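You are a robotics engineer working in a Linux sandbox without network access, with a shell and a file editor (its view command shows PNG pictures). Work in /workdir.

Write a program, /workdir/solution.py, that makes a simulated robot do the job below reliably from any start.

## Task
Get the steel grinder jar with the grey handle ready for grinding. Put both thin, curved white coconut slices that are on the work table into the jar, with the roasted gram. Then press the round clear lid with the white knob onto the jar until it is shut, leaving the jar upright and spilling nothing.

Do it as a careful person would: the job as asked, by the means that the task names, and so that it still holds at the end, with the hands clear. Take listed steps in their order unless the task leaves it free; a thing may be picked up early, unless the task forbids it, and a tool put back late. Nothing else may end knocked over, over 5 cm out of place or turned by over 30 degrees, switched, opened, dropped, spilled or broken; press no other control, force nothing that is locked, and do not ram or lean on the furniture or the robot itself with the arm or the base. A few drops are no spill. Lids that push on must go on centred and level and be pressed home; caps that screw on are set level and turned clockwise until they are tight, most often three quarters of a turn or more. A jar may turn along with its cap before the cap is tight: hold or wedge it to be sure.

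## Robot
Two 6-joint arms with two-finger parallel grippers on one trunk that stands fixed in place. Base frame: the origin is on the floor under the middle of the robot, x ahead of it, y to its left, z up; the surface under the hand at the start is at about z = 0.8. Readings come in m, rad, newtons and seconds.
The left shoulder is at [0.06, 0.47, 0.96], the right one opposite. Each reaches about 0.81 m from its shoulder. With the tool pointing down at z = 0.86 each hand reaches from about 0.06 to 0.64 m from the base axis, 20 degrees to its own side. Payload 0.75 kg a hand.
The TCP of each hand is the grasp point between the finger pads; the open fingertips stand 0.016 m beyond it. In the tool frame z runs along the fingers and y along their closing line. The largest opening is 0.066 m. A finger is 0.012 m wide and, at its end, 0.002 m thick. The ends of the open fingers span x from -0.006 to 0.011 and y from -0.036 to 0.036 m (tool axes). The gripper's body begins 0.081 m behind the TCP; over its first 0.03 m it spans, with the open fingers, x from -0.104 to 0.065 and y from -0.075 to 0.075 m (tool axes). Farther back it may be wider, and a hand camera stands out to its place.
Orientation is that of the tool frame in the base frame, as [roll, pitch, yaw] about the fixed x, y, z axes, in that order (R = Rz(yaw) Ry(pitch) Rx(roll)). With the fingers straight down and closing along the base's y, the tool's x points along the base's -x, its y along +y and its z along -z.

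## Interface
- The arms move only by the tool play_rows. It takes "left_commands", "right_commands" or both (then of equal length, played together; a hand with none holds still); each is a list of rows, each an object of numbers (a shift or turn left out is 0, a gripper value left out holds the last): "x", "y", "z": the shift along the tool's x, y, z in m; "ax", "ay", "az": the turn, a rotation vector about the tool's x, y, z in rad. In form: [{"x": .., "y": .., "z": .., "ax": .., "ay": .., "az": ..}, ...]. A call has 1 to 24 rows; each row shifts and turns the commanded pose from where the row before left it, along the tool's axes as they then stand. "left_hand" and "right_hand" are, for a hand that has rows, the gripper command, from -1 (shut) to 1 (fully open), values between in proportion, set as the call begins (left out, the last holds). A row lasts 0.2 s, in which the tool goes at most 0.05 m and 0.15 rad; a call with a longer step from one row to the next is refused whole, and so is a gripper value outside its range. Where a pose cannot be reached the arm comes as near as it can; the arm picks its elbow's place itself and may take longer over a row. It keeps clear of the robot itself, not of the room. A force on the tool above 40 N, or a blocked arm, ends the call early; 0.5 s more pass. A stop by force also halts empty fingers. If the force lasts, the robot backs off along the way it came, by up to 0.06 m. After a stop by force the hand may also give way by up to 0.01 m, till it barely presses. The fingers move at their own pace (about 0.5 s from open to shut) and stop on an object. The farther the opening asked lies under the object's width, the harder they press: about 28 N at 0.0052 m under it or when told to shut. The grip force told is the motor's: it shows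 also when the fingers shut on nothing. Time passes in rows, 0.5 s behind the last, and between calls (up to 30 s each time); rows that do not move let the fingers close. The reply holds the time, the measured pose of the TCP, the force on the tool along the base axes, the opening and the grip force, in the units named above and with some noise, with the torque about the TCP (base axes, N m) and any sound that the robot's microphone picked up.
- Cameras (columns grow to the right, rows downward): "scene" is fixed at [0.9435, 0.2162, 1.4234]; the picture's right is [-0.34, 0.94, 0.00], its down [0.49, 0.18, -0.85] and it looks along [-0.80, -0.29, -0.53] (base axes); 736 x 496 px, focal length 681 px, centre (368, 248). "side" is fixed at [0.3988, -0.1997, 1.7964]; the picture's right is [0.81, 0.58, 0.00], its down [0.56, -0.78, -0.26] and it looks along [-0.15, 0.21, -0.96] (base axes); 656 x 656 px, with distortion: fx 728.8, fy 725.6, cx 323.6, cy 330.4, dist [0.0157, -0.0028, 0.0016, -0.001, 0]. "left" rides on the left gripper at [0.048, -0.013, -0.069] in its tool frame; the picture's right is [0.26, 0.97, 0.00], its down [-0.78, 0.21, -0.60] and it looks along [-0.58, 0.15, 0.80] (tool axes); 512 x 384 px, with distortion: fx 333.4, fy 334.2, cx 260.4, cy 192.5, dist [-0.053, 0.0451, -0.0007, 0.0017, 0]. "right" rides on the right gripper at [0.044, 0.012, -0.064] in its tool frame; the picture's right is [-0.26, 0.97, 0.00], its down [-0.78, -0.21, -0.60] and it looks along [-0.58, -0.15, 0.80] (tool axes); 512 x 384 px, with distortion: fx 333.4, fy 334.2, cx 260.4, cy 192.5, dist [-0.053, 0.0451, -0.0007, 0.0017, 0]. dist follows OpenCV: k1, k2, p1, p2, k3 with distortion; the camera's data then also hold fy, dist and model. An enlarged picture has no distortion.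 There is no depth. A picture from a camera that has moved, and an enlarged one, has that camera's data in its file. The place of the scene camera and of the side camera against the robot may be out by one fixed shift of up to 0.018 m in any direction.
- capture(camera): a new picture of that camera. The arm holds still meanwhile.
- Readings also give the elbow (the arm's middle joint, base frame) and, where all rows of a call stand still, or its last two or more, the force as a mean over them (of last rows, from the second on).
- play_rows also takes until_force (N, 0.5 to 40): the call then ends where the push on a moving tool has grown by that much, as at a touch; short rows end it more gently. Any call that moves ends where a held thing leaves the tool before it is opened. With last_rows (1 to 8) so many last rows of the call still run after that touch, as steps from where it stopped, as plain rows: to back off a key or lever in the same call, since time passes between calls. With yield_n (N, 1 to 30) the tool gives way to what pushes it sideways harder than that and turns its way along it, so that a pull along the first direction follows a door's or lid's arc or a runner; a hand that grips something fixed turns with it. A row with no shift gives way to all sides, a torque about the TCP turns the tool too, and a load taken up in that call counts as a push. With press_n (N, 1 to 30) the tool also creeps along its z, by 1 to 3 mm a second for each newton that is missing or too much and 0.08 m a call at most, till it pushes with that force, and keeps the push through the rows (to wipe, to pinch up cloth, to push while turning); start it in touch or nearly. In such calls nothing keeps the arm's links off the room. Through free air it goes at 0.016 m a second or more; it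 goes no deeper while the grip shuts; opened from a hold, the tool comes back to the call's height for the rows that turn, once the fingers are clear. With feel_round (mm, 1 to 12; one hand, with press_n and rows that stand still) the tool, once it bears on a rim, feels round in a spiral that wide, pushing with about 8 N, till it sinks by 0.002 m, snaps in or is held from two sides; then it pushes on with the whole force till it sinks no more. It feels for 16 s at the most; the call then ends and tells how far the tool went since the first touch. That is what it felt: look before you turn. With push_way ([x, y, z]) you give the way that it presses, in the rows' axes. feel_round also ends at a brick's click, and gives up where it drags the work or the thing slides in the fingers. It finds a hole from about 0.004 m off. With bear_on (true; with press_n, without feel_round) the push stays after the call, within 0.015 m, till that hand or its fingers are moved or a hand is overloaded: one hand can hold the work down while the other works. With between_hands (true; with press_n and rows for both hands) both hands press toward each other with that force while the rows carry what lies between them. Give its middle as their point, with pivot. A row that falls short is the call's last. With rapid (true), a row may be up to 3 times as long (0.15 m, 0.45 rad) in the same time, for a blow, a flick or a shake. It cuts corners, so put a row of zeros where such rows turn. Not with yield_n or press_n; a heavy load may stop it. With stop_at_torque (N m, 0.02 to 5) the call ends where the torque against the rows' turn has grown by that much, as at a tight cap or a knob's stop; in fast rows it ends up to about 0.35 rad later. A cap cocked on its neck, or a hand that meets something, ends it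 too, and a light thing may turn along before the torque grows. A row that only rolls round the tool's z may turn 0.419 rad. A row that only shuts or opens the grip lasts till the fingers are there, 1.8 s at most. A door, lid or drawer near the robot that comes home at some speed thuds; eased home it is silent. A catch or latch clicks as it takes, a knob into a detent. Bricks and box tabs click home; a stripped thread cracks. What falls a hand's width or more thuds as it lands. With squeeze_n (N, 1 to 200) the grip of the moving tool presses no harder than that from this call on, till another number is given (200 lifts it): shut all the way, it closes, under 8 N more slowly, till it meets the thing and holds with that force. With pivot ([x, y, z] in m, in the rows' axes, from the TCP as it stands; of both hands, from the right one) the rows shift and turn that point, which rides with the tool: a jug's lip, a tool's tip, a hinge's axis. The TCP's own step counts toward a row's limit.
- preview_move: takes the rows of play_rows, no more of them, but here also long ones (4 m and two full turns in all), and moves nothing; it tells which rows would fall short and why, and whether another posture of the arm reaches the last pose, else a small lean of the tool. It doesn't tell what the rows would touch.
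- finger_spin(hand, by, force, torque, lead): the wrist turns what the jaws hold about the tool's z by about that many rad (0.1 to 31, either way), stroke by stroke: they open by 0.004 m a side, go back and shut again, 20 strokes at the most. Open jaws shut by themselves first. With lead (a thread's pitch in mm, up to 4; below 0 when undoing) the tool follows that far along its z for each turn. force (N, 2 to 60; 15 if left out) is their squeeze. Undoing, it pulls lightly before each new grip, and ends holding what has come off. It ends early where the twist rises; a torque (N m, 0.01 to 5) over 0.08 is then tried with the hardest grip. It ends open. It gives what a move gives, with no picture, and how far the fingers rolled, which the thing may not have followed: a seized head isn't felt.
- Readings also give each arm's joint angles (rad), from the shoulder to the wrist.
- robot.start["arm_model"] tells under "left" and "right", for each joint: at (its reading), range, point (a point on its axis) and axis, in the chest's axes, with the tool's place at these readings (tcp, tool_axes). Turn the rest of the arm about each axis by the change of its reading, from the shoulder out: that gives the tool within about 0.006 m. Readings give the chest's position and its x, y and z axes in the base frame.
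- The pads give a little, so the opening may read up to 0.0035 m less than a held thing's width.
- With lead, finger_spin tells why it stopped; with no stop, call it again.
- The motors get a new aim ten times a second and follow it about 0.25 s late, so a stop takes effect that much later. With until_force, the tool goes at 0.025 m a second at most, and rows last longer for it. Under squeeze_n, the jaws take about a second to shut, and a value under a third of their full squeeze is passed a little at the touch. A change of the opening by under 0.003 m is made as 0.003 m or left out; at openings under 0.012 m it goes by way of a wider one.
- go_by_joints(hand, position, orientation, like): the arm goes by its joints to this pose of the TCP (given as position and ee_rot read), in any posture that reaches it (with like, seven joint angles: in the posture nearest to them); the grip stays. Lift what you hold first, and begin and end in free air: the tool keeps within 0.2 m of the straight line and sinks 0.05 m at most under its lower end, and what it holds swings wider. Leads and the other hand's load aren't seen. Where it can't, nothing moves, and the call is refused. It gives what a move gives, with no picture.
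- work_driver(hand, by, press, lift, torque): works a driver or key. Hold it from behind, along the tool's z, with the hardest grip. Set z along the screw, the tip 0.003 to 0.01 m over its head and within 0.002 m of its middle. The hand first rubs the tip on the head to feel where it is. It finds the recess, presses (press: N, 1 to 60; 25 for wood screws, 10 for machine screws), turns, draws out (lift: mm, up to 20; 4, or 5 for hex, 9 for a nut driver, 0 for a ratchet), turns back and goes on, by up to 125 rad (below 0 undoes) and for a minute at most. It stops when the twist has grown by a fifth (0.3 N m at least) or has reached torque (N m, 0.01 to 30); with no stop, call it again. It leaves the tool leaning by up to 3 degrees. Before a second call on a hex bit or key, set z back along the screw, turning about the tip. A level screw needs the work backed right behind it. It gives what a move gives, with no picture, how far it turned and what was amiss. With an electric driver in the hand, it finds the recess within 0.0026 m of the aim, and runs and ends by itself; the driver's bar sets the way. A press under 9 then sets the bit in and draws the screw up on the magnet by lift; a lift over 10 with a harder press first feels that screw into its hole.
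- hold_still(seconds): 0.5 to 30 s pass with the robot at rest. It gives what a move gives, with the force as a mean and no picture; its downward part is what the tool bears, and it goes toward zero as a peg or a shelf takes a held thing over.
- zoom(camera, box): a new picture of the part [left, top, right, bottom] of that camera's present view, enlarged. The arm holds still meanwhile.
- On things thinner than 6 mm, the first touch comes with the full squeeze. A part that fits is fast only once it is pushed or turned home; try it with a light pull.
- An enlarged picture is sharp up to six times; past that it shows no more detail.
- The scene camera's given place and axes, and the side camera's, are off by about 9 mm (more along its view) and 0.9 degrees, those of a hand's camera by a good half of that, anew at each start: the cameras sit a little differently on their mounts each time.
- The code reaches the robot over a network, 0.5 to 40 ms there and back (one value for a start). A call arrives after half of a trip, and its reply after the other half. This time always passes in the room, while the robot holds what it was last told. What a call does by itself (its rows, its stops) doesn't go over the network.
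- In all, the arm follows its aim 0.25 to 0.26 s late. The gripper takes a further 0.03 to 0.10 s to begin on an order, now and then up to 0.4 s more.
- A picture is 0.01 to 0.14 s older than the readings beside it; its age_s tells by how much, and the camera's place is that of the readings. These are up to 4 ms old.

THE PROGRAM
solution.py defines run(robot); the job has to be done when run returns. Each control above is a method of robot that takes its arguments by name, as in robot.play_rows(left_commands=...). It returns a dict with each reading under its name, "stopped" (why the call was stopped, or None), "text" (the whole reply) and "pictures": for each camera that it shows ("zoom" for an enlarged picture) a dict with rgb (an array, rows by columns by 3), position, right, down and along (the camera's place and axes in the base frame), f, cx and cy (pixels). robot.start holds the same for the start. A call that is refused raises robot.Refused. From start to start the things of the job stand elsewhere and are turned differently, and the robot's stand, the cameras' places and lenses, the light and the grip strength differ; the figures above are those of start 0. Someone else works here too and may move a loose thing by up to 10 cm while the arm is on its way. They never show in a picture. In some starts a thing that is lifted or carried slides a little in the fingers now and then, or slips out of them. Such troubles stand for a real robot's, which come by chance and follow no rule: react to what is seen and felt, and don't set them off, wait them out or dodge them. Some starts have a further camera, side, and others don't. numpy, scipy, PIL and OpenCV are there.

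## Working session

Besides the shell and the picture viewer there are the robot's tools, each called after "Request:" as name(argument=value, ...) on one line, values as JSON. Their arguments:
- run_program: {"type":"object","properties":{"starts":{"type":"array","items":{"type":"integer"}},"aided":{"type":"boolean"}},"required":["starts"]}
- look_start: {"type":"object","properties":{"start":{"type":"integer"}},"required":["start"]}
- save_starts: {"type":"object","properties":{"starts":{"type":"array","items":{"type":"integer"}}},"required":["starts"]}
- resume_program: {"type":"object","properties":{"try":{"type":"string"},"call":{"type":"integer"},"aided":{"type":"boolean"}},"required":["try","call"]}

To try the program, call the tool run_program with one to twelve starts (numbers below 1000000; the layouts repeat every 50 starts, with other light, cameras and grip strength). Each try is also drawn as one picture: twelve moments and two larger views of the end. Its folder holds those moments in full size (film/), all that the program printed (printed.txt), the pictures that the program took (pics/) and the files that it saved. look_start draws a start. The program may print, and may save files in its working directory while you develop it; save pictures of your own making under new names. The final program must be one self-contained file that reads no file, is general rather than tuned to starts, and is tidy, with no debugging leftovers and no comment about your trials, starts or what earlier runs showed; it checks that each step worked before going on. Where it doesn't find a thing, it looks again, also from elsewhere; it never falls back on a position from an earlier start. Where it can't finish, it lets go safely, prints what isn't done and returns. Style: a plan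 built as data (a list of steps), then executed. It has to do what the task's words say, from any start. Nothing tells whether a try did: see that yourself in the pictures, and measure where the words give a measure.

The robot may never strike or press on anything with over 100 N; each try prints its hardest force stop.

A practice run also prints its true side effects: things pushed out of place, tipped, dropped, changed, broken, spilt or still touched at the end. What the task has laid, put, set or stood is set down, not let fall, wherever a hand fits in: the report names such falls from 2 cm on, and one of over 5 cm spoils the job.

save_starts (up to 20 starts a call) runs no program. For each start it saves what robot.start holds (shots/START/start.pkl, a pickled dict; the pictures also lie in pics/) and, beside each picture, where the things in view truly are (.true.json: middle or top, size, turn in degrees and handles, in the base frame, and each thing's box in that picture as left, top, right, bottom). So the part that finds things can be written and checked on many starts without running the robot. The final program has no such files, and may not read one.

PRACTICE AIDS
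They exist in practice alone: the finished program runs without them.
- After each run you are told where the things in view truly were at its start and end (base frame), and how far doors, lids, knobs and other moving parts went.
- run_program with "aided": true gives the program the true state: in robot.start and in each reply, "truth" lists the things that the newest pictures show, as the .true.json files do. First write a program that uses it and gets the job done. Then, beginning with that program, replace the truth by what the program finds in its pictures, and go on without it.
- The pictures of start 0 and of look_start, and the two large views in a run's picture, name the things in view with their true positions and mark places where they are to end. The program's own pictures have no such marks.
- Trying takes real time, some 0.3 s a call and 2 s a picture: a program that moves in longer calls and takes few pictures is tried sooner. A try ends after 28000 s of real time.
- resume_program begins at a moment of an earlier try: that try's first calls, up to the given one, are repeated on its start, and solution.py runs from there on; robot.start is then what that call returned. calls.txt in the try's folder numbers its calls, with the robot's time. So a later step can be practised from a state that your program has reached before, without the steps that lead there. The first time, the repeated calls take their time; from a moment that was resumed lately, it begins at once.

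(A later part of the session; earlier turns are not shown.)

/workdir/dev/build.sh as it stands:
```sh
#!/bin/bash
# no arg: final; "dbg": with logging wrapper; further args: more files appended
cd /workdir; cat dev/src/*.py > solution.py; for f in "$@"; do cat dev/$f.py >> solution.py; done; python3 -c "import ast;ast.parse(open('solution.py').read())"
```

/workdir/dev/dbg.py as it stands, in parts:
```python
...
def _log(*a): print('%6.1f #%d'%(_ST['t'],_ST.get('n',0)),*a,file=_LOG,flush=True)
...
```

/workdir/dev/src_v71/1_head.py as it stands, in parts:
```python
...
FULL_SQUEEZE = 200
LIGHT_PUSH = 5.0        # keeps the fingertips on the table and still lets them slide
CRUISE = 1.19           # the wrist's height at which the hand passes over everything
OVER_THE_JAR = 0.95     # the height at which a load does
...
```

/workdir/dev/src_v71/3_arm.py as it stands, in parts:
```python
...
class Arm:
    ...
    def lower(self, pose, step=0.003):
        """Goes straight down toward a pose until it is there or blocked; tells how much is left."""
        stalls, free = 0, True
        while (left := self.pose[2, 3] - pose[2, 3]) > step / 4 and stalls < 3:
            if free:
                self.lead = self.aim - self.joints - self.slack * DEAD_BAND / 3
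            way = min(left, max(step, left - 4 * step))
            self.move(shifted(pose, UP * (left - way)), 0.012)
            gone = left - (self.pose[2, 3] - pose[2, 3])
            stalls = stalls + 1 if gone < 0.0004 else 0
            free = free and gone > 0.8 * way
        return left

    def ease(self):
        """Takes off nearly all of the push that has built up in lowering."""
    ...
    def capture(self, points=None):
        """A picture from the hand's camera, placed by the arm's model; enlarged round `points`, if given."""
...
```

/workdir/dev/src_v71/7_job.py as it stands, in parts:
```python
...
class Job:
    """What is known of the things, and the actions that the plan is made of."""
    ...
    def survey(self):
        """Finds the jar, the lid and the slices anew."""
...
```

```bash
cd /workdir; python3 - <<'EOF'
import sys; sys.path.insert(0,'dev')
p='dev/src/3_arm.py'; s=open(p).read()
a="""            stalls = stalls + 1 if gone < 0.0004 else 0
            free = free and gone > 0.8 * way
"""
b="""            stalls = stalls + 1 if gone < 0.0004 else 0
            free = free and gone > 0.8 * way
            if stalls and self.force[2] > FIRM_PUSH:
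                break
"""
assert s.count(a)==1; open(p,'w').write(s.replace(a,b))
p='dev/src/1_head.py'; s=open(p).read()
a="LIGHT_PUSH = 5.0        # keeps the fingertips on the table and still lets them slide\n"
assert s.count(a)==1; open(p,'w').write(s.replace(a,a+"FIRM_PUSH = 15.0        # more than the joints' friction ever shows on the way down\n"))
EOF
awk '$2>160 && $2<205 {printf "%s %s %s; ", $1,$2,$4}' runs/084_start113/calls.txt
cat > solution.py <<'EOF'
def run(robot):
    print(robot.start["text"][:900])
    r = robot.capture(camera="right")
    r = robot.capture(camera="scene")
    for t in r.get("truth", []):
        if t['name'] in ('coconut slice', 'jar spindle', 'grinder jar'): print(t)
EOF
```

```text
70 160.9 play_rows; 71 162.2 play_rows; 72 163.4 play_rows; 73 164.7 play_rows; 74 165.8 play_rows; 75 167.1 play_rows; 76 168.2 play_rows; 77 169.6 play_rows; 78 170.7 play_rows; 79 171.8 play_rows; 80 172.7 play_rows; 81 174.0 play_rows; 82 175.4 play_rows; 83 176.7 play_rows; 84 178.0 play_rows; 85 179.7 play_rows; 86 181.4 play_rows; 87 183.4 play_rows; 88 188.7 play_rows; 89 189.8 play_rows; 90 191.3 play_rows; 91 191.3 capture; 92 193.3 play_rows; 93 197.2 play_rows; 94 197.2 capture; 95 197.5 zoom; 96 197.5 zoom; 97 203.0 play_rows; 98 204.5 play_rows; 99 204.5 capture; 
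```

```bash
cd /workdir; cat > solution.py <<'EOF'
def show(tag, r):
    print(tag, r['t'], r['right_position'], r['right_gripper_width'], r['right_wrist_force'], [(t['name'][:7], t['centre'], t.get('tilt'), t.get('now')) for t in r.get("truth", []) if t['name'] in ('coconut slice', 'jar spindle')])
def run(robot):
    show('start', robot.start)
    r = robot.capture(camera="right"); r = robot.capture(camera="scene")
    r = robot.play_rows(right_commands=[{}]*2); show('still', r)
    r = robot.play_rows(right_commands=[{}]*5, right_hand=2*0.05/0.066-1, squeeze_n=200); show('open', r)
    r = robot.capture(camera="right"); r = robot.capture(camera="scene")
    r = robot.play_rows(right_commands=[{}]*2); show('still', r)
EOF
```

```text
(no output)
```

Request:
resume_program(try="084_start113", call=84, aided=true)

```text
start 113: the program ran to its end; ended at 182 s after 7 calls; force stops 0; side effects: none; picture: runs/086_start113/film.png
truly, at the start (base frame, m): coconut slice middle [0.399, -0.2, 0.803], turned -19.0 degrees; grinder jar middle [0.345, 0.03, 0.856], turned 176.0 degrees; coconut slice middle [0.458, -0.082, 0.803], turned 77.0 degrees; lid latch middle [0.418, 0.025, 0.904], slid to 0.0 (shut 0.0, open 0.009); jar spindle middle [0.322, 0.032, 0.831], turned to -0.0 degrees (shut 0.0, open 360.0); grinder jar lid middle [0.39, 0.2, 0.823], turned -90.0 degrees
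truly, at the end (base frame, m): coconut slice middle [0.399, -0.2, 0.803], turned -19.0 degrees; grinder jar middle [0.345, 0.03, 0.856], turned 176.0 degrees; coconut slice middle [0.35, 0.015, 0.86], turned -135.0 degrees; jar spindle middle [0.322, 0.032, 0.831], turned to 0.0 degrees (shut 0.0, open 360.0); lid latch middle [0.418, 0.025, 0.904], slid to 0.0 (shut 0.0, open 0.009); grinder jar lid middle [0.39, 0.2, 0.823], turned -90.0 degrees; tablespoon middle [0.621, -0.145, 0.809], turned -101.0 degrees
truly, parts that move: lid latch slides from 0 (shut) to 9 (open) mm: 0 at the start, 0 to 0 on the way, 0 at the end; jar spindle turns from 0 (shut) to 360 (open) degrees: -0 at the start, -0 to -0 on the way, 0 at the end; pulse button slides from 0 (shut) to 4 (open) mm: -0 at the start, -0 to -0 on the way, -0 at the end; speed dial turns from 0 (shut) to 135 (open) degrees: 0 at the start, 0 to 0 on the way, 0 at the end; kitchen scale tare button slides from 0 (shut) to 2 (open) mm: -0 at the start, -0 to -0 on the way, -0 at the end
start 178.0 [0.3203, 0.0346, 0.8882] 0.0422 [16.7, 31.7, 1.3] [('coconut', [0.399, -0.2, 0.803], 34, None), ('coconut', [0.329, 0.026, 0.872], 7, None), ('jar spi', [0.322, 0.032, 0.831], None, -0.0)]
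still 178.9 [0.3203, 0.0345, 0.8883] 0.0422 [15.6, 30.7, 0.0] [('coconut', [0.399, -0.2, 0.803], 34, None), ('coconut', [0.329, 0.025, 0.872], 7, None), ('jar spi', [0.322, 0.032, 0.831], None, -0.0)]
open 180.7 [0.3202, 0.0341, 0.8888] 0.0502 [6.2, 12.0, -4.5] [('coconut', [0.399, -0.2, 0.803], 34, None), ('coconut', [0.35, 0.015, 0.86], 1, None), ('jar spi', [0.322, 0.032, 0.831], None, 0.0)]
still 181.6 [0.3203, 0.0341, 0.8891] 0.0502 [5.8, 12.1, -3.7] [('coconut', [0.399, -0.2, 0.803], 34, None), ('coconut', [0.35, 0.015, 0.86], 1, None), ('jar spi', [0.322, 0.032, 0.831], None, 0.0)]
```

```bash
cd /workdir; dev/build.sh; ls runs/086*/pics | grep png; python3 - <<'EOF'
import glob,cv2,numpy as np
fs=sorted(glob.glob('runs/086*/pics/*.png'))[-4:]; print(fs)
ims=[cv2.resize(cv2.imread(f),(760,540)) for f in fs]
cv2.imwrite('dev/a.png',np.vstack([np.hstack(ims[:2]),np.hstack(ims[2:])]))
EOF
```

```text
110_right.png
111_scene.png
114_right.png
115_scene.png
['runs/086_start113/pics/110_right.png', 'runs/086_start113/pics/111_scene.png', 'runs/086_start113/pics/114_right.png', 'runs/086_start113/pics/115_scene.png']
```

View /workdir/dev/a.png

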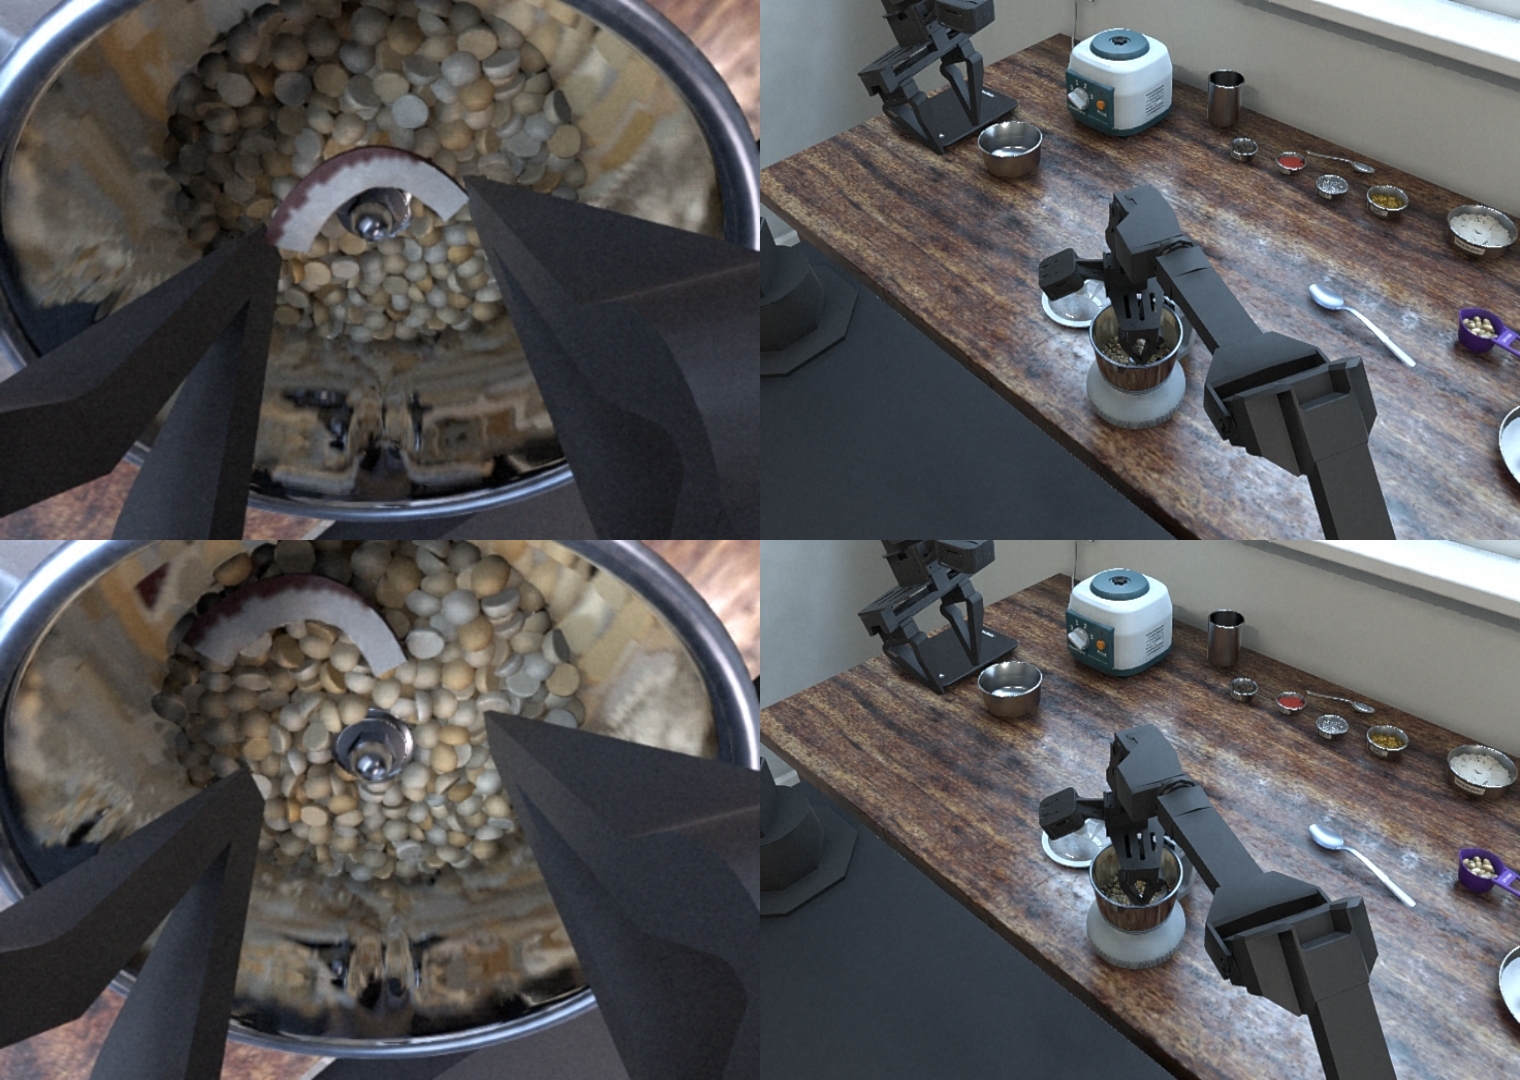

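```bash
cd /workdir; dev/build.sh; cp solution.py dev/final_v72.py; rm -rf dev/src_v72; cp -r dev/src dev/src_v72; diff dev/final_v71.py solution.py
```

```text
39a40
> FIRM_PUSH = 15.0        # more than the joints' friction ever shows on the way down
386a388,389
>             if stalls and self.force[2] > FIRM_PUSH:
>                 break
```

Request:
run_program(starts=[116,117,118,119,120,121,122,123])

```text
start 116: the program ran to its end; ended at 2510 s after 1026 calls; force stops 0; side effects: none; picture: runs/087_start116/film.png
truly, at the start (base frame, m): coconut slice middle [0.51, -0.063, 0.803], turned 2.0 degrees; grinder jar middle [0.282, 0.031, 0.856], turned 94.0 degrees; coconut slice middle [0.251, -0.197, 0.803], turned -10.0 degrees; lid latch middle [0.287, -0.042, 0.904], slid to 0.0 (shut 0.0, open 0.009); jar spindle middle [0.281, 0.054, 0.831], turned to -0.0 degrees (shut 0.0, open 360.0); grinder jar lid middle [0.39, 0.2, 0.823], turned -90.0 degrees
truly, at the end (base frame, m): coconut slice middle [0.507, -0.118, 0.803], turned 80.0 degrees; grinder jar middle [0.282, 0.031, 0.856], turned 94.0 degrees; coconut slice middle [0.292, 0.065, 0.859], turned -17.0 degrees; dough ball middle [0.549, -0.486, 0.816]; dough ball middle [0.555, -0.41, 0.816]; steel bowl middle [0.565, 0.55, 0.828], turned -90.0 degrees; small steel plate middle [0.575, -0.45, 0.809], turned -90.0 degrees; kitchen scale tare button middle [0.517, 0.706, 0.819], slid to -0.0 (shut 0.0, open 0.002); grinder jar lid middle [0.39, 0.2, 0.823], turned -90.0 degrees; dough ball middle [0.614, -0.451, 0.817]
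truly, parts that move: lid latch slides from 0 (shut) to 9 (open) mm: 0 at the start, 0 to 0 on the way, 0 at the end; jar spindle turns from 0 (shut) to 360 (open) degrees: -0 at the start, -0 to 0.1 on the way, 0.1 at the end; kitchen scale tare button slides from 0 (shut) to 2 (open) mm: -0 at the start, -0 to -0 on the way, -0 at the end; speed dial turns from 0 (shut) to 135 (open) degrees: 0 at the start, 0 to 0 on the way, 0 at the end; drive coupler turns from 0 (shut) to 360 (open) degrees: -0 at the start, -0 to -0 on the way, -0 at the end
put the second slice into the jar: no slice is in sight on the table
put the second slice into the jar: no slice is in sight on the table
put the second slice into the jar: no slice is in sight on the table
put the second slice into the jar: no slice is in sight on the table
put the second slice into the jar: no slice is in sight on the table
put the second slice into the jar: no slice is in sight on the table
put the second slice into the jar: no slice is in sight on the table
put the second slice into the jar: no slice is in sight on the table
put the second slice into the jar: no slice is in sight on the table
put the second slice into the jar: no slice is in sight on the table
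put the second slice into the jar: no slice is in sight on the table
put the second slice into the jar: no slice is in sight on the table
put the second slice into the jar: no slice is in sight on the table
put the second slice into the jar: no slice is in sight on the table
put the second slice into the jar: no slice is in sight on the table
put the second slice into the jar: no slice is in sight on the table
put the second slice into the jar: no slice is in sight on the table
Not done: put the second slice into the jar; press the lid shut; take the hands clear.

start 117: the program ran to its end; ended at 1073 s after 555 calls; force stops 0; side effects: coconut slice was let fall 3 cm into its place; picture: runs/087_start117/film.png
truly, at the start (base frame, m): coconut slice middle [0.476, -0.035, 0.803], turned -79.0 degrees; grinder jar middle [0.316, 0.05, 0.856], turned -179.0 degrees; coconut slice middle [0.419, -0.204, 0.803], turned 47.0 degrees; lid latch middle [0.389, 0.051, 0.904], slid to 0.0 (shut 0.0, open 0.009); jar spindle middle [0.293, 0.049, 0.831], turned to -0.0 degrees (shut 0.0, open 360.0); grinder jar lid middle [0.39, 0.2, 0.823], turned -90.0 degrees
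truly, at the end (base frame, m): coconut slice middle [0.3, 0.071, 0.85], turned -17.0 degrees; grinder jar middle [0.314, 0.052, 0.856], turned 180.0 degrees; coconut slice middle [0.311, 0.041, 0.858], turned -11.0 degrees; dough ball middle [0.549, -0.486, 0.816]; dough ball middle [0.555, -0.41, 0.816]; steel bowl middle [0.565, 0.55, 0.828], turned -90.0 degrees; small steel plate middle [0.575, -0.45, 0.809], turned -90.0 degrees; kitchen scale tare button middle [0.517, 0.705, 0.819], slid to -0.0 (shut 0.0, open 0.002); dough ball middle [0.614, -0.451, 0.817]
truly, parts that move: lid latch slides from 0 (shut) to 9 (open) mm: 0 at the start, 0 to 0 on the way, 0 at the end; jar spindle turns from 0 (shut) to 360 (open) degrees: -0 at the start, -0 to -0 on the way, 0 at the end; pulse button slides from 0 (shut) to 4 (open) mm: -0 at the start, -0 to -0 on the way, -0 at the end; speed dial turns from 0 (shut) to 135 (open) degrees: 0 at the start, 0 to 0 on the way, 0 at the end; kitchen scale tare button slides from 0 (shut) to 2 (open) mm: -0 at the start, -0 to -0 on the way, -0 at the end
put the second slice into the jar: the right arm was stopped in row 4 (right hand): the held thing left the tool; the commanded pose is now the measured one
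put the second slice into the jar: the right arm was stopped in row 7 (right hand): the held thing left the tool; the commanded pose is now the measured one
Done: both slices are in the jar and its lid is shut.

start 118: the program ran to its end; ended at 497 s after 259 calls; force stops 0; side effects: none; picture: runs/087_start118/film.png
truly, at the start (base frame, m): coconut slice middle [0.344, -0.224, 0.803], turned -73.0 degrees; grinder jar middle [0.349, 0.05, 0.856], turned 178.0 degrees; coconut slice middle [0.345, -0.146, 0.803], turned 42.0 degrees; lid latch middle [0.422, 0.046, 0.904], slid to 0.0 (shut 0.0, open 0.009); jar spindle middle [0.326, 0.051, 0.831], turned to -0.0 degrees (shut 0.0, open 360.0); grinder jar lid middle [0.39, 0.2, 0.823], turned -90.0 degrees
truly, at the end (base frame, m): coconut slice middle [0.328, 0.072, 0.85], turned -17.0 degrees; grinder jar middle [0.348, 0.049, 0.856], turned 178.0 degrees; coconut slice middle [0.328, 0.04, 0.849], turned -162.0 degrees; dough ball middle [0.549, -0.486, 0.816]; steel bowl middle [0.565, 0.55, 0.828], turned -90.0 degrees; dough ball middle [0.555, -0.41, 0.816]; kitchen scale tare button middle [0.517, 0.705, 0.819], slid to -0.0 (shut 0.0, open 0.002); small steel plate middle [0.575, -0.45, 0.809], turned -90.0 degrees; dough ball middle [0.614, -0.451, 0.817]
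truly, parts that move: lid latch slides from 0 (shut) to 9 (open) mm: 0 at the start, 0 to 0 on the way, 0 at the end; jar spindle turns from 0 (shut) to 360 (open) degrees: -0 at the start, -0 to 1.9 on the way, 1.9 at the end; pulse button slides from 0 (shut) to 4 (open) mm: -0 at the start, -0 to -0 on the way, -0 at the end; speed dial turns from 0 (shut) to 135 (open) degrees: 0 at the start, 0 to 0 on the way, 0 at the end; kitchen scale tare button slides from 0 (shut) to 2 (open) mm: -0 at the start, -0 to -0 on the way, -0 at the end
put the second slice into the jar: the right arm was stopped in row 5 (right hand): the held thing left the tool; the commanded pose is now the measured one
Done: both slices are in the jar and its lid is shut.

start 119: the program ran to its end; ended at 389 s after 223 calls; force stops 0; side effects: none; picture: runs/087_start119/film.png
truly, at the start (base frame, m): coconut slice middle [0.401, -0.132, 0.803], turned 94.0 degrees; grinder jar middle [0.34, 0.102, 0.856], turned 3.0 degrees; coconut slice middle [0.296, -0.12, 0.803], turned -69.0 degrees; lid latch middle [0.267, 0.099, 0.904], slid to 0.0 (shut 0.0, open 0.009); jar spindle middle [0.363, 0.103, 0.831], turned to -0.0 degrees (shut 0.0, open 360.0); grinder jar lid middle [0.39, 0.25, 0.823], turned -90.0 degrees
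truly, at the end (base frame, m): coconut slice middle [0.381, 0.102, 0.85], turned 62.0 degrees; grinder jar middle [0.34, 0.102, 0.856], turned 3.0 degrees; coconut slice middle [0.394, 0.12, 0.856], turned 101.0 degrees; dough ball middle [0.549, -0.436, 0.816]; steel bowl middle [0.565, 0.6, 0.828], turned -90.0 degrees; dough ball middle [0.555, -0.36, 0.816]; small steel plate middle [0.575, -0.4, 0.809], turned -90.0 degrees; lid latch middle [0.267, 0.099, 0.904], slid to 0.0 (shut 0.0, open 0.009); kitchen scale tare button middle [0.517, 0.755, 0.819], slid to -0.0 (shut 0.0, open 0.002); grinder jar lid middle [0.363, 0.103, 0.922], turned -105.0 degrees
truly, parts that move: lid latch slides from 0 (shut) to 9 (open) mm: 0 at the start, 0 to 0 on the way, 0 at the end; jar spindle turns from 0 (shut) to 360 (open) degrees: -0 at the start, -0 to -0 on the way, 0 at the end; kitchen scale tare button slides from 0 (shut) to 2 (open) mm: -0 at the start, -0 to -0 on the way, -0 at the end; pulse button slides from 0 (shut) to 4 (open) mm: -0 at the start, -0 to -0 on the way, -0 at the end
Done: both slices are in the jar and its lid is shut.

start 120: the program ran to its end; ended at 538 s after 295 calls; force stops 0; side effects: none; picture: runs/087_start120/film.png
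truly, at the start (base frame, m): coconut slice middle [0.54, -0.151, 0.803], turned -55.0 degrees; grinder jar middle [0.415, 0.029, 0.856], turned -175.0 degrees; coconut slice middle [0.275, -0.215, 0.803], turned 119.0 degrees; lid latch middle [0.488, 0.035, 0.904], slid to 0.0 (shut 0.0, open 0.009); jar spindle middle [0.392, 0.027, 0.831], turned to -0.0 degrees (shut 0.0, open 360.0); grinder jar lid middle [0.39, 0.2, 0.823], turned -90.0 degrees; tablespoon middle [0.621, -0.145, 0.809], turned -101.0 degrees
truly, at the end (base frame, m): coconut slice middle [0.398, 0.054, 0.858], turned -14.0 degrees; grinder jar middle [0.413, 0.03, 0.856], turned -175.0 degrees; coconut slice middle [0.38, 0.009, 0.858], turned 166.0 degrees; dough ball middle [0.549, -0.486, 0.816]; dough ball middle [0.555, -0.41, 0.816]; steel bowl middle [0.565, 0.55, 0.828], turned -90.0 degrees; small steel plate middle [0.575, -0.45, 0.809], turned -90.0 degrees; kitchen scale tare button middle [0.517, 0.705, 0.819], slid to -0.0 (shut 0.0, open 0.002); dough ball middle [0.614, -0.451, 0.817]
truly, parts that move: lid latch slides from 0 (shut) to 9 (open) mm: 0 at the start, 0 to 0 on the way, 0 at the end; jar spindle turns from 0 (shut) to 360 (open) degrees: -0 at the start, -0 to -0 on the way, -0 at the end; kitchen scale tare button slides from 0 (shut) to 2 (open) mm: -0 at the start, -0 to -0 on the way, -0 at the end; pulse button slides from 0 (shut) to 4 (open) mm: -0 at the start, -0 to -0 on the way, -0 at the end
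put the first slice into the jar: the right arm was stopped in row 13 (right hand): the held thing left the tool; the commanded pose is now the measured one
Done: both slices are in the jar and its lid is shut.

start 121: the program ran to its end; ended at 903 s after 468 calls; force stops 0; side effects: none; picture: runs/087_start121/film.png
truly, at the start (base frame, m): coconut slice middle [0.413, -0.071, 0.803], turned 100.0 degrees; grinder jar middle [0.434, 0.107, 0.856], turned 179.0 degrees; coconut slice middle [0.316, -0.138, 0.803], turned -31.0 degrees; lid latch middle [0.507, 0.105, 0.904], slid to 0.0 (shut 0.0, open 0.009); jar spindle middle [0.411, 0.108, 0.831], turned to -0.0 degrees (shut 0.0, open 360.0); grinder jar lid middle [0.39, 0.25, 0.823], turned -90.0 degrees; tablespoon middle [0.621, -0.095, 0.809], turned -101.0 degrees
truly, at the end (base frame, m): coconut slice middle [0.396, 0.126, 0.857], turned 170.0 degrees; grinder jar middle [0.432, 0.109, 0.856], turned 178.0 degrees; coconut slice middle [0.408, 0.108, 0.86], turned -46.0 degrees; dough ball middle [0.549, -0.436, 0.816]; dough ball middle [0.555, -0.36, 0.816]; small steel plate middle [0.575, -0.4, 0.809], turned -90.0 degrees; dough ball middle [0.614, -0.401, 0.817]
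truly, parts that move: lid latch slides from 0 (shut) to 9 (open) mm: 0 at the start, 0 to 0 on the way, 0 at the end; jar spindle turns from 0 (shut) to 360 (open) degrees: -0 at the start, -0 to -0 on the way, -0 at the end; pulse button slides from 0 (shut) to 4 (open) mm: -0 at the start, -0 to -0 on the way, -0 at the end
put the first slice into the jar: the left arm was stopped in row 24 (left hand): the held thing left the tool; the commanded pose is now the measured one
put the first slice into the jar: the left arm was stopped in row 1 (left hand): the held thing left the tool; the commanded pose is now the measured one
Done: both slices are in the jar and its lid is shut.

start 122: the program ran to its end; ended at 597 s after 336 calls; force stops 0; side effects: none; picture: runs/087_start122/film.png
truly, at the start (base frame, m): coconut slice middle [0.436, -0.186, 0.803], turned 130.0 degrees; grinder jar middle [0.363, 0.06, 0.856], turned -179.0 degrees; coconut slice middle [0.361, -0.057, 0.803], turned 92.0 degrees; lid latch middle [0.436, 0.062, 0.904], slid to 0.0 (shut 0.0, open 0.009); jar spindle middle [0.34, 0.06, 0.831], turned to -0.0 degrees (shut 0.0, open 360.0); grinder jar lid middle [0.39, 0.2, 0.823], turned -90.0 degrees
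truly, at the end (base frame, m): coconut slice middle [0.336, 0.073, 0.858], turned 168.0 degrees; grinder jar middle [0.362, 0.061, 0.856], turned -179.0 degrees; coconut slice middle [0.341, 0.096, 0.857], turned -171.0 degrees; dough ball middle [0.549, -0.486, 0.816]; dough ball middle [0.555, -0.41, 0.816]; small steel plate middle [0.575, -0.45, 0.809], turned -90.0 degrees; dough ball middle [0.614, -0.451, 0.817]
truly, parts that move: lid latch slides from 0 (shut) to 9 (open) mm: 0 at the start, 0 to 0 on the way, 0 at the end; jar spindle turns from 0 (shut) to 360 (open) degrees: -0 at the start, -0 to -0 on the way, 0 at the end
Done: both slices are in the jar and its lid is shut.

start 123: the program ran to its end; ended at 378 s after 226 calls; force stops 0; side effects: none; picture: runs/087_start123/film.png
truly, at the start (base frame, m): coconut slice middle [0.416, 0.072, 0.803], turned 41.0 degrees; grinder jar middle [0.269, 0.069, 0.856], turned 77.0 degrees; coconut slice middle [0.403, 0.008, 0.803], turned 176.0 degrees; lid latch middle [0.252, -0.002, 0.904], slid to 0.0 (shut 0.0, open 0.009); grinder jar lid middle [0.39, 0.25, 0.823], turned -90.0 degrees; jar spindle middle [0.274, 0.091, 0.831], turned to -0.0 degrees (shut 0.0, open 360.0); tablespoon middle [0.621, -0.095, 0.809], turned -101.0 degrees
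truly, at the end (base frame, m): coconut slice middle [0.279, 0.097, 0.859], turned 79.0 degrees; grinder jar middle [0.269, 0.069, 0.856], turned 77.0 degrees; coconut slice middle [0.278, 0.077, 0.859], turned -151.0 degrees; dough ball middle [0.549, -0.436, 0.816]; steel bowl middle [0.565, 0.6, 0.828], turned -90.0 degrees; dough ball middle [0.555, -0.36, 0.816]; small steel plate middle [0.575, -0.4, 0.809], turned -90.0 degrees; grinder jar lid middle [0.274, 0.091, 0.922], turned -120.0 degrees
truly, parts that move: lid latch slides from 0 (shut) to 9 (open) mm: 0 at the start, 0 to 0 on the way, 0 at the end; jar spindle turns from 0 (shut) to 360 (open) degrees: -0 at the start, -0 to -0 on the way, 0 at the end; pulse button slides from 0 (shut) to 4 (open) mm: -0 at the start, -0 to -0 on the way, -0 at the end
Done: both slices are in the jar and its lid is shut.
```

```bash
cd /workdir; cat dev/src/5_detect.py | sed -n 130,297p; ls runs/087_start116/film
```

```text
        clear = cv2.remap(view.clear, pixels, None, cv2.INTER_NEAREST)
        rgb = cv2.remap(view.rgb, pixels, None, cv2.INTER_LINEAR)
        table = view.rgb[view.clear > 0]
        grey = np.minimum(blueness(rgb) - np.median(blueness(table)), whiteness(rgb) - np.median(whiteness(table)))
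        pale += (np.clip(grey, -0.1, 0.2) * clear).mean(1)
        count += clear.mean(1)
    pale = ndimage.gaussian_filter1d(pale / (count + 0.2), 2, mode="wrap")
    return frame(turn(UP * angles[pale.argmax()]), jar[:3, 3])


def paleness(views, grid, hidden):
    """How much paler than its surroundings each place of the table is, where two views or more show it.

    Views with glare on a place count less.
    """
    total, weights, count = np.zeros((3,) + grid.size[::-1])
    for view in views:
        clear = view.clear
        for body in hidden:
            clear = clear & view.without(body, 0.006)
        rgb, seen = view.from_above(grid, TABLE + 0.004, clear)
        if seen.any():
            shade = cv2.GaussianBlur(whiteness(rgb), (0, 0), 0.0008 / grid.step)
            shade = np.where(seen, shade, masked_blur(shade, seen, 0.008 / grid.step))
            coarse = cv2.resize(shade, None, fx=grid.step / 0.003, fy=grid.step / 0.003, interpolation=cv2.INTER_AREA)
            around = cv2.resize(ndimage.median_filter(coarse, 13), grid.size)
            weight = seen * np.exp(-3 * (around - np.median(around[seen])).clip(-0.5, 1.5))
            total, weights, count = total + weight * (shade - around), weights + weight, count + seen
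    return (count > 1) * total / np.maximum(weights, 1e-6)


@dataclass
class Slice:
    """A coconut slice on the table, as an arc."""
    centre: np.ndarray
    radius: float
    facing: float       # the angle from the arc's centre to its middle
    length: float
    width: float
    merit: float

    @classmethod
    def through(cls, spots, merit):
        """The arc that fits these spots best."""
        mean = spots.mean(0)
        along, across = np.linalg.svd(spots - mean, full_matrices=False)[2]
        bend = np.polyfit((spots - mean) @ along, (spots - mean) @ across, 2)[0]

        def misses(centre):
            radii = np.linalg.norm(spots - centre, axis=1)
            return radii - radii.mean()

        centre = least_squares(misses, mean + 0.03 * np.sign(bend) * across, x_scale=0.01, max_nfev=30).x
        arms = (spots - centre) @ [1, 1j]
        facing, radius = np.angle(arms.mean()), np.abs(arms).mean()
        angles = np.angle(arms * np.exp(-1j * facing))
        length, width = np.sqrt(12) * radius * angles.std(), np.sqrt(12) * np.abs(arms).std()
        return cls(centre, radius, facing, length, width, merit)

    def at(self, way):
        """The point so far along the arc from its middle."""
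        return np.r_[self.centre, TABLE] + self.radius * direction(self.facing + way / self.radius)

    @property
    def shaped(self):
        return 0.012 < self.radius < 0.1 and 0.036 < self.length < 0.064 and 0.004 < self.width < 0.012

    @property
    def tight(self):
        return self.radius < 0.027

    @property
    def middle(self):
        return self.at(0.0)

    @property
    def line(self):
        return np.array([self.at(way) for way in np.linspace(-0.5, 0.5, 13) * self.length])

    @property
    def outline(self):
        """Points along both of its edges."""
        outward = (self.line - np.r_[self.centre, TABLE]) / self.radius
        return np.vstack([self.line + side * 0.004 * outward for side in (-1, 1)])


def blobs(mask, grid, least, most):
    """The connected parts of a mask whose area lies between these limits."""
    count, labels, stats, _ = cv2.connectedComponentsWithStats(
        cv2.morphologyEx(mask.astype(np.uint8), cv2.MORPH_OPEN, np.ones((3, 3))))
    return [np.nonzero(labels == label) for label in range(1, count)
            if least < stats[label, cv2.CC_STAT_AREA] * grid.step ** 2 < most]


def two_arcs(spots, merit):
    """The two arcs that best fit the spots of two slices which touch or cross."""
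    bearings = np.angle((spots - spots.mean(0)) @ [1, 1j])
    least, best = np.inf, []
    for angle, fold in product(np.linspace(0, np.pi, 6, endpoint=False), (1, 2)):
        first = np.sin(fold * bearings + angle) > 0
        for _ in range(6):
            if not 0.2 < first.mean() < 0.8:
                break
            arcs = [Slice.through(spots[part], merit) for part in (first, ~first)]
            distances = np.array([cKDTree(arc.line[:, :2]).query(spots)[0] for arc in arcs])
            first = distances[0] < distances[1]
            if all(arc.shaped for arc in arcs) and (miss := np.mean(distances.min(0) ** 2)) < least:
                least, best = miss, arcs
    return best


def merit_of(pale, blob, level, step):
    """How clearly a blob that is paler than `level` stands out, ends sharply and has calm surroundings."""
    own = np.zeros(pale.shape, bool)
    own[blob] = True
    distance, to_others = (cv2.distanceTransform((~mask).astype(np.uint8), cv2.DIST_L2, 3) * step
                           for mask in (own, (pale > level) & ~ndimage.binary_dilation(own)))
    unrest = np.median(np.abs(pale[(distance > 0.005) & (distance < 0.018)]))
    runs_on = np.percentile(np.where(to_others > 0.002, pale, 0)[(distance > 0.003) & (distance < 0.005)], 97)
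    return float(np.median(pale[blob]) - 3 * unrest - runs_on / 2)


def find_slices(pale, grid, both):
    """The pale, thin, curved things in a map of paleness, the likeliest first.

    If `both` slices are looked for and none lies by itself, a blob may be the two together.
    """
    found, heaps = [], []
    for level in (0.35, 0.25, 0.5):
        for blob in blobs(pale > level, grid, 200e-6, 1100e-6):
            spots, merit = grid.xy(np.transpose(blob[::-1])), merit_of(pale, blob, level, grid.step)
            arc, area = Slice.through(spots, merit), len(spots) * grid.step ** 2
            if merit > 0.17 and all(apart(arc.middle, old.middle) > 0.008 for old in found):
                if arc.shaped and area > 0.75 * arc.length * arc.width:
                    found.append(arc)
                elif area > 480e-6:
                    heaps.append((spots, merit))
    if both and heaps and not found:
        found = two_arcs(*max(heaps, key=lambda heap: heap[1]))
    return sorted(found, key=lambda arc: -arc.merit)


def shows_slice(view, arc):
    """Whether a picture from close by still shows something pale where a slice was."""
    pixels = view.pixels(arc.line[2:-2] + UP * 0.004).astype(np.float32)
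    clear = cv2.remap(view.clear, pixels[None], None, cv2.INTER_NEAREST)[0] > 0
    shade = whiteness(cv2.remap(view.rgb, pixels[None], None, cv2.INTER_LINEAR))[0]
    table = np.percentile(whiteness(view.rgb[view.clear > 0]), 30)
    return not clear.any() or np.percentile(shade[clear], 25) > table + 0.25


def slices_in_jar(view, jar):
    """How many slices lie on the gram; neither their flesh nor their skin is as yellow as that."""
    grid = Grid.around(jar[:2, 3], 0.056, 0.0005)
    rgb, seen = view.from_above(grid, GRAM + 0.004)
    offsets = grid.points() - jar[:2, 3]
    radii = np.linalg.norm(offsets, axis=-1)
    seen &= (radii < 0.048) & (radii > 0.009)
    shade = cv2.GaussianBlur(np.log((rgb[..., 2] + 12) / (rgb[..., 1] + 12)), (0, 0), 1.5)
    slope = least_squares(lambda plane: (shade - offsets @ plane[:2] - plane[2])[seen][::7], np.zeros(3),
                          loss="soft_l1", f_scale=0.05).x
    shade = np.where(seen, shade - offsets @ slope[:2] - slope[2], 0).astype(np.float32)
    bars = np.zeros_like(shade)
    for angle in np.linspace(0, np.pi, 16, endpoint=False):
        end = np.round(14 * direction(angle)[:2]).astype(int)
        bar = cv2.line(np.zeros((33, 33), np.uint8), (16 - end).tolist(), (16 + end).tolist(), 1, 3)
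        bars = np.maximum(bars, cv2.morphologyEx(shade, cv2.MORPH_OPEN, bar))
    return sum(1 + (len(part[0]) * grid.step ** 2 > 560e-6) for part in blobs(bars > 0.075, grid, 60e-6, 1.0))
00_0s.png
01_49s.png
02_137s.png
03_216s.png
04_345s.png
05_664s.png
06_823s.png
07_1132s.png
08_1399s.png
09_1726s.png
10_2370s.png
11_2510s.png
```

View /workdir/runs/087_start116/film.png

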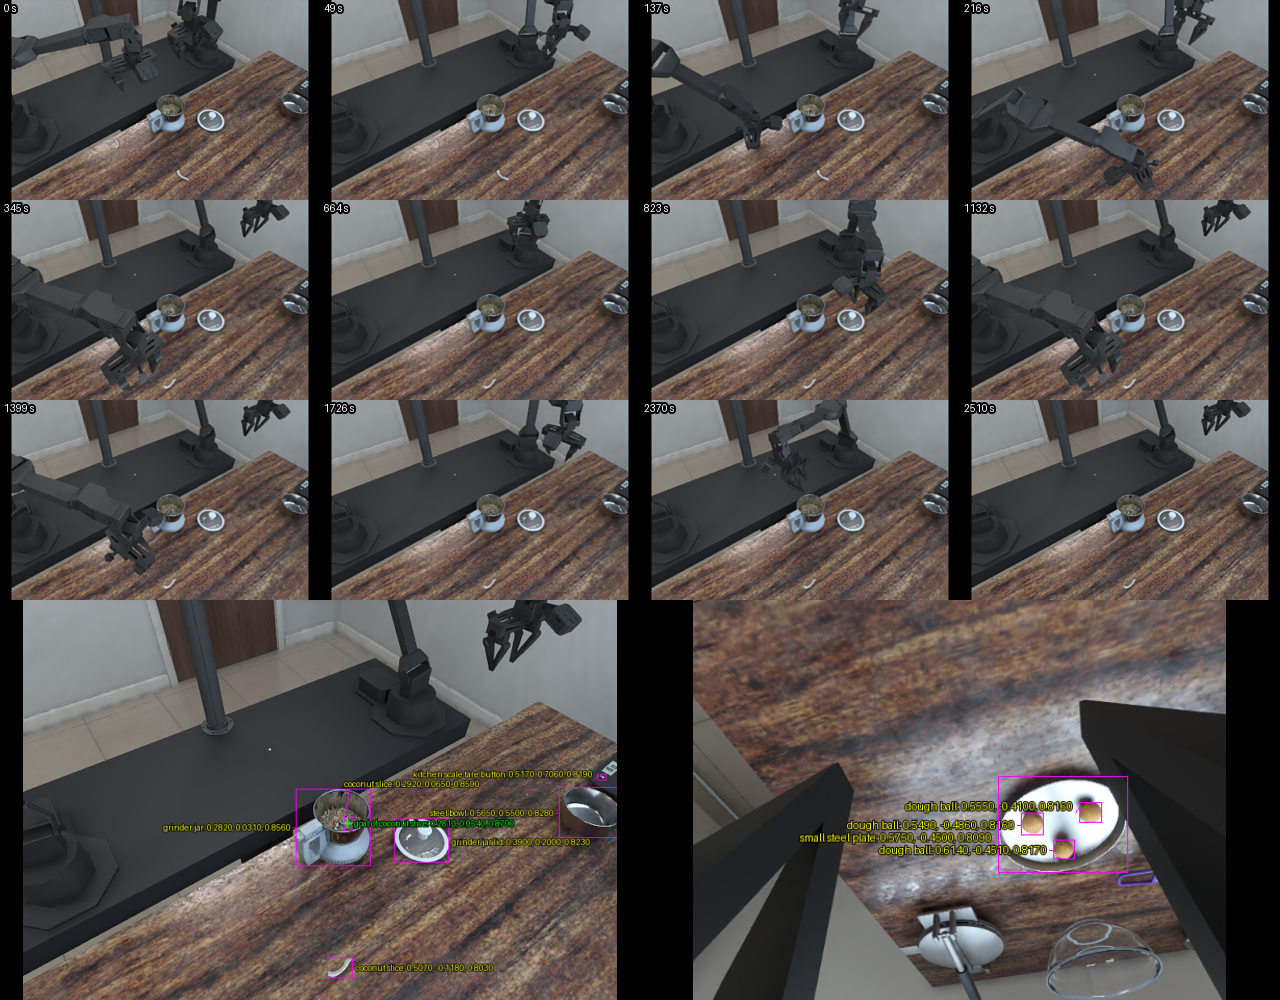

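```bash
cd /workdir; awk '$2>205 && $2<300 {printf "%s %s %s; ", $1,$2,$4}' runs/087_start116/calls.txt; echo; cat dev/sv.py; cat dev/tdet.py | head -50; sed -n 80,100p dev/dbg.py; sed -n 1,60p dev/src/1_head.py
```

```text
99 207.3 play_rows; 100 208.6 play_rows; 101 208.6 capture; 102 208.8 zoom; 103 210.7 play_rows; 104 212.7 play_rows; 105 212.7 capture; 106 213.9 play_rows; 107 215.0 play_rows; 108 215.9 play_rows; 109 216.8 play_rows; 110 217.7 play_rows; 111 218.7 play_rows; 112 220.0 play_rows; 113 221.5 play_rows; 114 222.6 play_rows; 115 224.1 play_rows; 116 225.6 play_rows; 117 227.0 play_rows; 118 228.1 play_rows; 119 229.6 play_rows; 120 230.5 play_rows; 121 231.4 play_rows; 122 232.4 play_rows; 123 233.3 play_rows; 124 234.2 play_rows; 125 235.1 play_rows; 126 236.3 play_rows; 127 238.2 play_rows; 128 239.9 play_rows; 129 241.4 play_rows; 130 242.9 play_rows; 131 244.5 play_rows; 132 246.2 play_rows; 133 247.9 play_rows; 134 249.4 play_rows; 135 251.9 play_rows; 136 254.7 play_rows; 137 256.2 play_rows; 138 257.7 play_rows; 139 263.0 play_rows; 140 266.5 play_rows; 141 268.0 play_rows; 142 273.4 play_rows; 143 274.7 play_rows; 144 274.7 capture; 145 277.4 play_rows; 146 277.4 capture; 147 283.0 play_rows; 148 286.1 play_rows; 149 286.1 capture; 150 289.1 play_rows; 151 289.1 capture; 152 294.6 play_rows; 153 294.6 capture; 
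exec(open('dev/vl.py').read())
import re
def surveys(run):
    _,V,T=loadv(run); out=[]; last=[]; tr={}
    for l in open(f'runs/{run}/log.txt'):
        m=re.search(r' look (\d+) ',l)
        if m: last.append((int(m.group(1)),'zoom' in l))
        m=re.search(r'truth (coconut slice[\d.]+) \[(.*?)\] (\S+) (\S+)',l)
        if m: tr[m.group(1)]=(np.array(m.group(2).split(),float),m.group(3))
        m=re.search(r' survey .*jar \[(.*?)\] (\S+) lid \[(.*?)\]',l)
        if m:
            jar=frame(turn(UP*np.radians(float(m.group(2)))),np.r_[np.array(m.group(1).split(),float)/1e3,TABLE]); lid=frame(position=np.array(m.group(3).split(),float)/1e3)
            if not out: S=V[:12]
            else:
                idx=[i for i,z in last]
                # the sweep: twelve whole pictures in a row
                k=max(i for i in range(len(last)-11) if not any(z for _,z in last[i:i+12]))
                ks=[i for i in range(len(last)-11) if not any(z for _,z in last[i:i+12])]
                def high(i): return all(V[j].hand[2,3]>0.98 for j,_ in last[i:i+12]) and abs(V[last[i][0]].hand[0,3]-0.2)<0.02
                k=max([i for i in ks if high(i)] or [k])
                S=[V[i] for i,_ in last[k:k+12]]
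            out.append((S,jar,lid,dict(tr))); last=[]
    return out
exec(open('dev/vl.py').read())
from multiprocessing import Pool
cv2.setNumThreads(1)
D=[d for d in pickle.load(open('dev/pales.pkl','rb')) if d['run'][:3]>='029' and d['tr'] and not (d['k']==0 and d['run'][:3]<'032')]; g=Grid(WORK_AREA,0.001)
def work(i):
    d=D[i]; pale=d['pale'].astype('f8'); edge=0.215 if d['lid'][0,3]<0.415 else 0.265
    F=find_slices(pale,g,True)
    T=[(k,c,tl) for k,(c,tl) in d['tr'].items() if 0.795<c[2]<0.83 and c[0]>0.14]
    row=lambda a:np.r_[a.radius*1e3,a.length*1e3,a.width*1e3,a.merit,getattr(a,'f',[]),a.middle[:2]]
    ok=[any(apart(a.middle,c)<0.024 for _,c,_ in T) for a in F]
    return [row(a) for a,o in zip(F,ok) if o],[(i,row(a)) for a,o in zip(F,ok) if not o],[(i,c) for k,c,tl in T if not any(apart(a.middle,c)<0.024 for a in F)]
with Pool(2) as p: R=p.map(work,range(len(D)))
TP,FP,MI=(sum((r[k] for r in R),[]) for k in range(3))
print('TP',len(TP)); print(np.percentile(TP,[0,1,5,50,95,99,100],axis=0).round(2))
print('FP',len(FP))
print('lowTP',np.sort(np.array(TP)[:,3])[:12].round(2))
for i,r in sorted(FP,key=lambda e:-e[1][3])[:6]: print(D[i]['run'],D[i]['k'],r.round(2))
print('miss',[(D[i]['run'],D[i]['k']) for i,c in MI])
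ims=[]
for i,c in MI+[(i,r[-2:]) for i,r in FP]:
    d=D[i]; a,b=np.round((c[:2]-g.box[:2])/g.step).astype(int); P=np.pad(d['pale'].astype('f4'),60); im=u8(np.dstack([P[b:b+120,a:a+120]*300]*3))
    im=cv2.resize(im,None,fx=1.5,fy=1.5); cv2.putText(im,d['run'][:3]+' '+d['run'][9:]+'/%d'%d['k'],(2,12),0,0.45,(0,255,0)); ims.append(im)
if ims: save('/tmp/a.png',mgrid(ims[:24],8))
    finally:
        import resource; _log('real time',time.time()-t0,time.strftime('%H:%M:%S'),'MB',resource.getrusage(resource.RUSAGE_SELF).ru_maxrss>>10)
        if _KEEP: pickle.dump(robot.rec,open('replies.pkl','wb'))
        pickle.dump(dict(survey=[],extra=_V,truth=robot.start.get('truth')),open('views.pkl','wb'))
"""Puts two coconut slices into a grinder jar and presses the jar's lid shut.

The arms' readings are some millimetres and degrees off, so the program first calibrates both
arms against the grain of the table, as their hand cameras see it. Everything after that is
measured and planned in the table's frame. Poses are 4 x 4 matrices; units are m, rad and N.
"""
from dataclasses import dataclass, replace
from functools import lru_cache
from itertools import product

import cv2
import numpy as np
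from scipy import ndimage
from scipy.optimize import least_squares
from scipy.spatial import cKDTree
from scipy.spatial.transform import Rotation

TABLE = 0.8
WORK_AREA = (0.14, -0.48, 0.68, 0.48)       # least x, least y, greatest x, greatest y
UP = np.array([0.0, 0.0, 1.0])

# The hand, in its tool frame.
OPEN = 0.066
FINGERTIP = np.array([0.003, 0.0, 0.016])
FINGER_SECTIONS = (         # z, least x, greatest x, thickness
    (0.016, -0.002, 0.008, 0.002),
    (-0.015, -0.014, 0.013, 0.014),
    (-0.045, -0.026, 0.018, 0.032),
    (-0.065, -0.027, 0.020, 0.034))
HAND_PARTS = (              # least x, greatest x, greatest y, the z at which the part begins
    (-0.024, 0.024, 0.077, -0.076),
    (-0.033, 0.033, 0.077, -0.092),
    (0.020, 0.068, 0.032, -0.060),
    (-0.113, -0.030, 0.034, -0.092))
CAMERA = np.array([0.046, 0.0, -0.067])
WRIST = np.array([0.0, 0.0, -0.2])
WRIST_REACH = 0.585
FULL_SQUEEZE = 200
LIGHT_PUSH = 5.0        # keeps the fingertips on the table and still lets them slide
FIRM_PUSH = 15.0        # more than the joints' friction ever shows on the way down
CRUISE = 1.19           # the wrist's height at which the hand passes over everything
OVER_THE_JAR = 0.95     # the height at which a load does
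DEAD_BAND = np.array([0.003, 0.032, 0.008, 0.003, 0.009, 0.003])    # of each joint's friction


class Trouble(Exception):
    """A step did not work; the text says why."""


# ---------------------------------------------------------------------------------- geometry

def frame(rotation=np.eye(3), position=(0.0, 0.0, 0.0)):
    pose = np.eye(4)
    pose[:3, :3], pose[:3, 3] = rotation, position
    return pose


def turn(vector):
    return cv2.Rodrigues(np.array(vector, float))[0]
```

```bash
cd /workdir; cat > dev/e31.py <<'EOF'

def _exp(robot):
    job=Job(robot)
    for _ in range(3):
        try: job.survey()
        except Trouble as e: _log('trouble',e)
        job.misses=_+1
_run=_exp
_KEEP=False
EOF
dev/build.sh dbg e31
```

```text
(no output)
```

Request:
resume_program(try="087_start116", call=140, aided=true)

```text
start 116: the program crashed; ended at 267 s after 0 calls; force stops 0; side effects: none; picture: runs/088_start116/film.png
truly, at the start (base frame, m): coconut slice middle [0.51, -0.063, 0.803], turned 2.0 degrees; grinder jar middle [0.282, 0.031, 0.856], turned 94.0 degrees; coconut slice middle [0.251, -0.197, 0.803], turned -10.0 degrees; lid latch middle [0.287, -0.042, 0.904], slid to 0.0 (shut 0.0, open 0.009); jar spindle middle [0.281, 0.054, 0.831], turned to -0.0 degrees (shut 0.0, open 360.0); grinder jar lid middle [0.39, 0.2, 0.823], turned -90.0 degrees
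truly, at the end (base frame, m): coconut slice middle [0.507, -0.118, 0.803], turned 80.0 degrees; grinder jar middle [0.282, 0.031, 0.856], turned 94.0 degrees; coconut slice middle [0.292, 0.065, 0.861], turned -18.0 degrees; grinder jar lid middle [0.39, 0.2, 0.823], turned -90.0 degrees; jar spindle middle [0.281, 0.054, 0.831], turned to 0.1 degrees (shut 0.0, open 360.0); dough ball middle [0.549, -0.486, 0.816]; lid latch middle [0.287, -0.042, 0.904], slid to 0.0 (shut 0.0, open 0.009); dough ball middle [0.555, -0.41, 0.816]; small steel plate middle [0.575, -0.45, 0.809], turned -90.0 degrees; dough ball middle [0.614, -0.451, 0.817]
truly, parts that move: lid latch slides from 0 (shut) to 9 (open) mm: 0 at the start, 0 to 0 on the way, 0 at the end; jar spindle turns from 0 (shut) to 360 (open) degrees: -0 at the start, -0 to 0.1 on the way, 0.1 at the end; pulse button slides from 0 (shut) to 4 (open) mm: -0 at the start, -0 to -0 on the way, -0 at the end; speed dial turns from 0 (shut) to 135 (open) degrees: 0 at the start, 0 to 0 on the way, 0 at the end; kitchen scale tare button slides from 0 (shut) to 2 (open) mm: -0 at the start, -0 to -0 on the way, -0 at the end
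Traceback (most recent call last):
  File "solution.py", line 1776, in run
    try: _run(robot)
         ~~~~^^^^^^^
  File "solution.py", line 1783, in _exp
    job=Job(robot)
  File "solution.py", line 1134, in __init__
    self.arms = [Arm(robot, name) for name in ("left", "right")]
                 ~~~^^^^^^^^^^^^^
  File "solution.py", line 233, in __init__
    self.finder = View(robot.start["pictures"][name], OPEN)     # serves to aim enlarged pictures
                       ~~~~~~~~~~~~~~~~~~~~~~~^^^^^^
KeyError: 'left'
```

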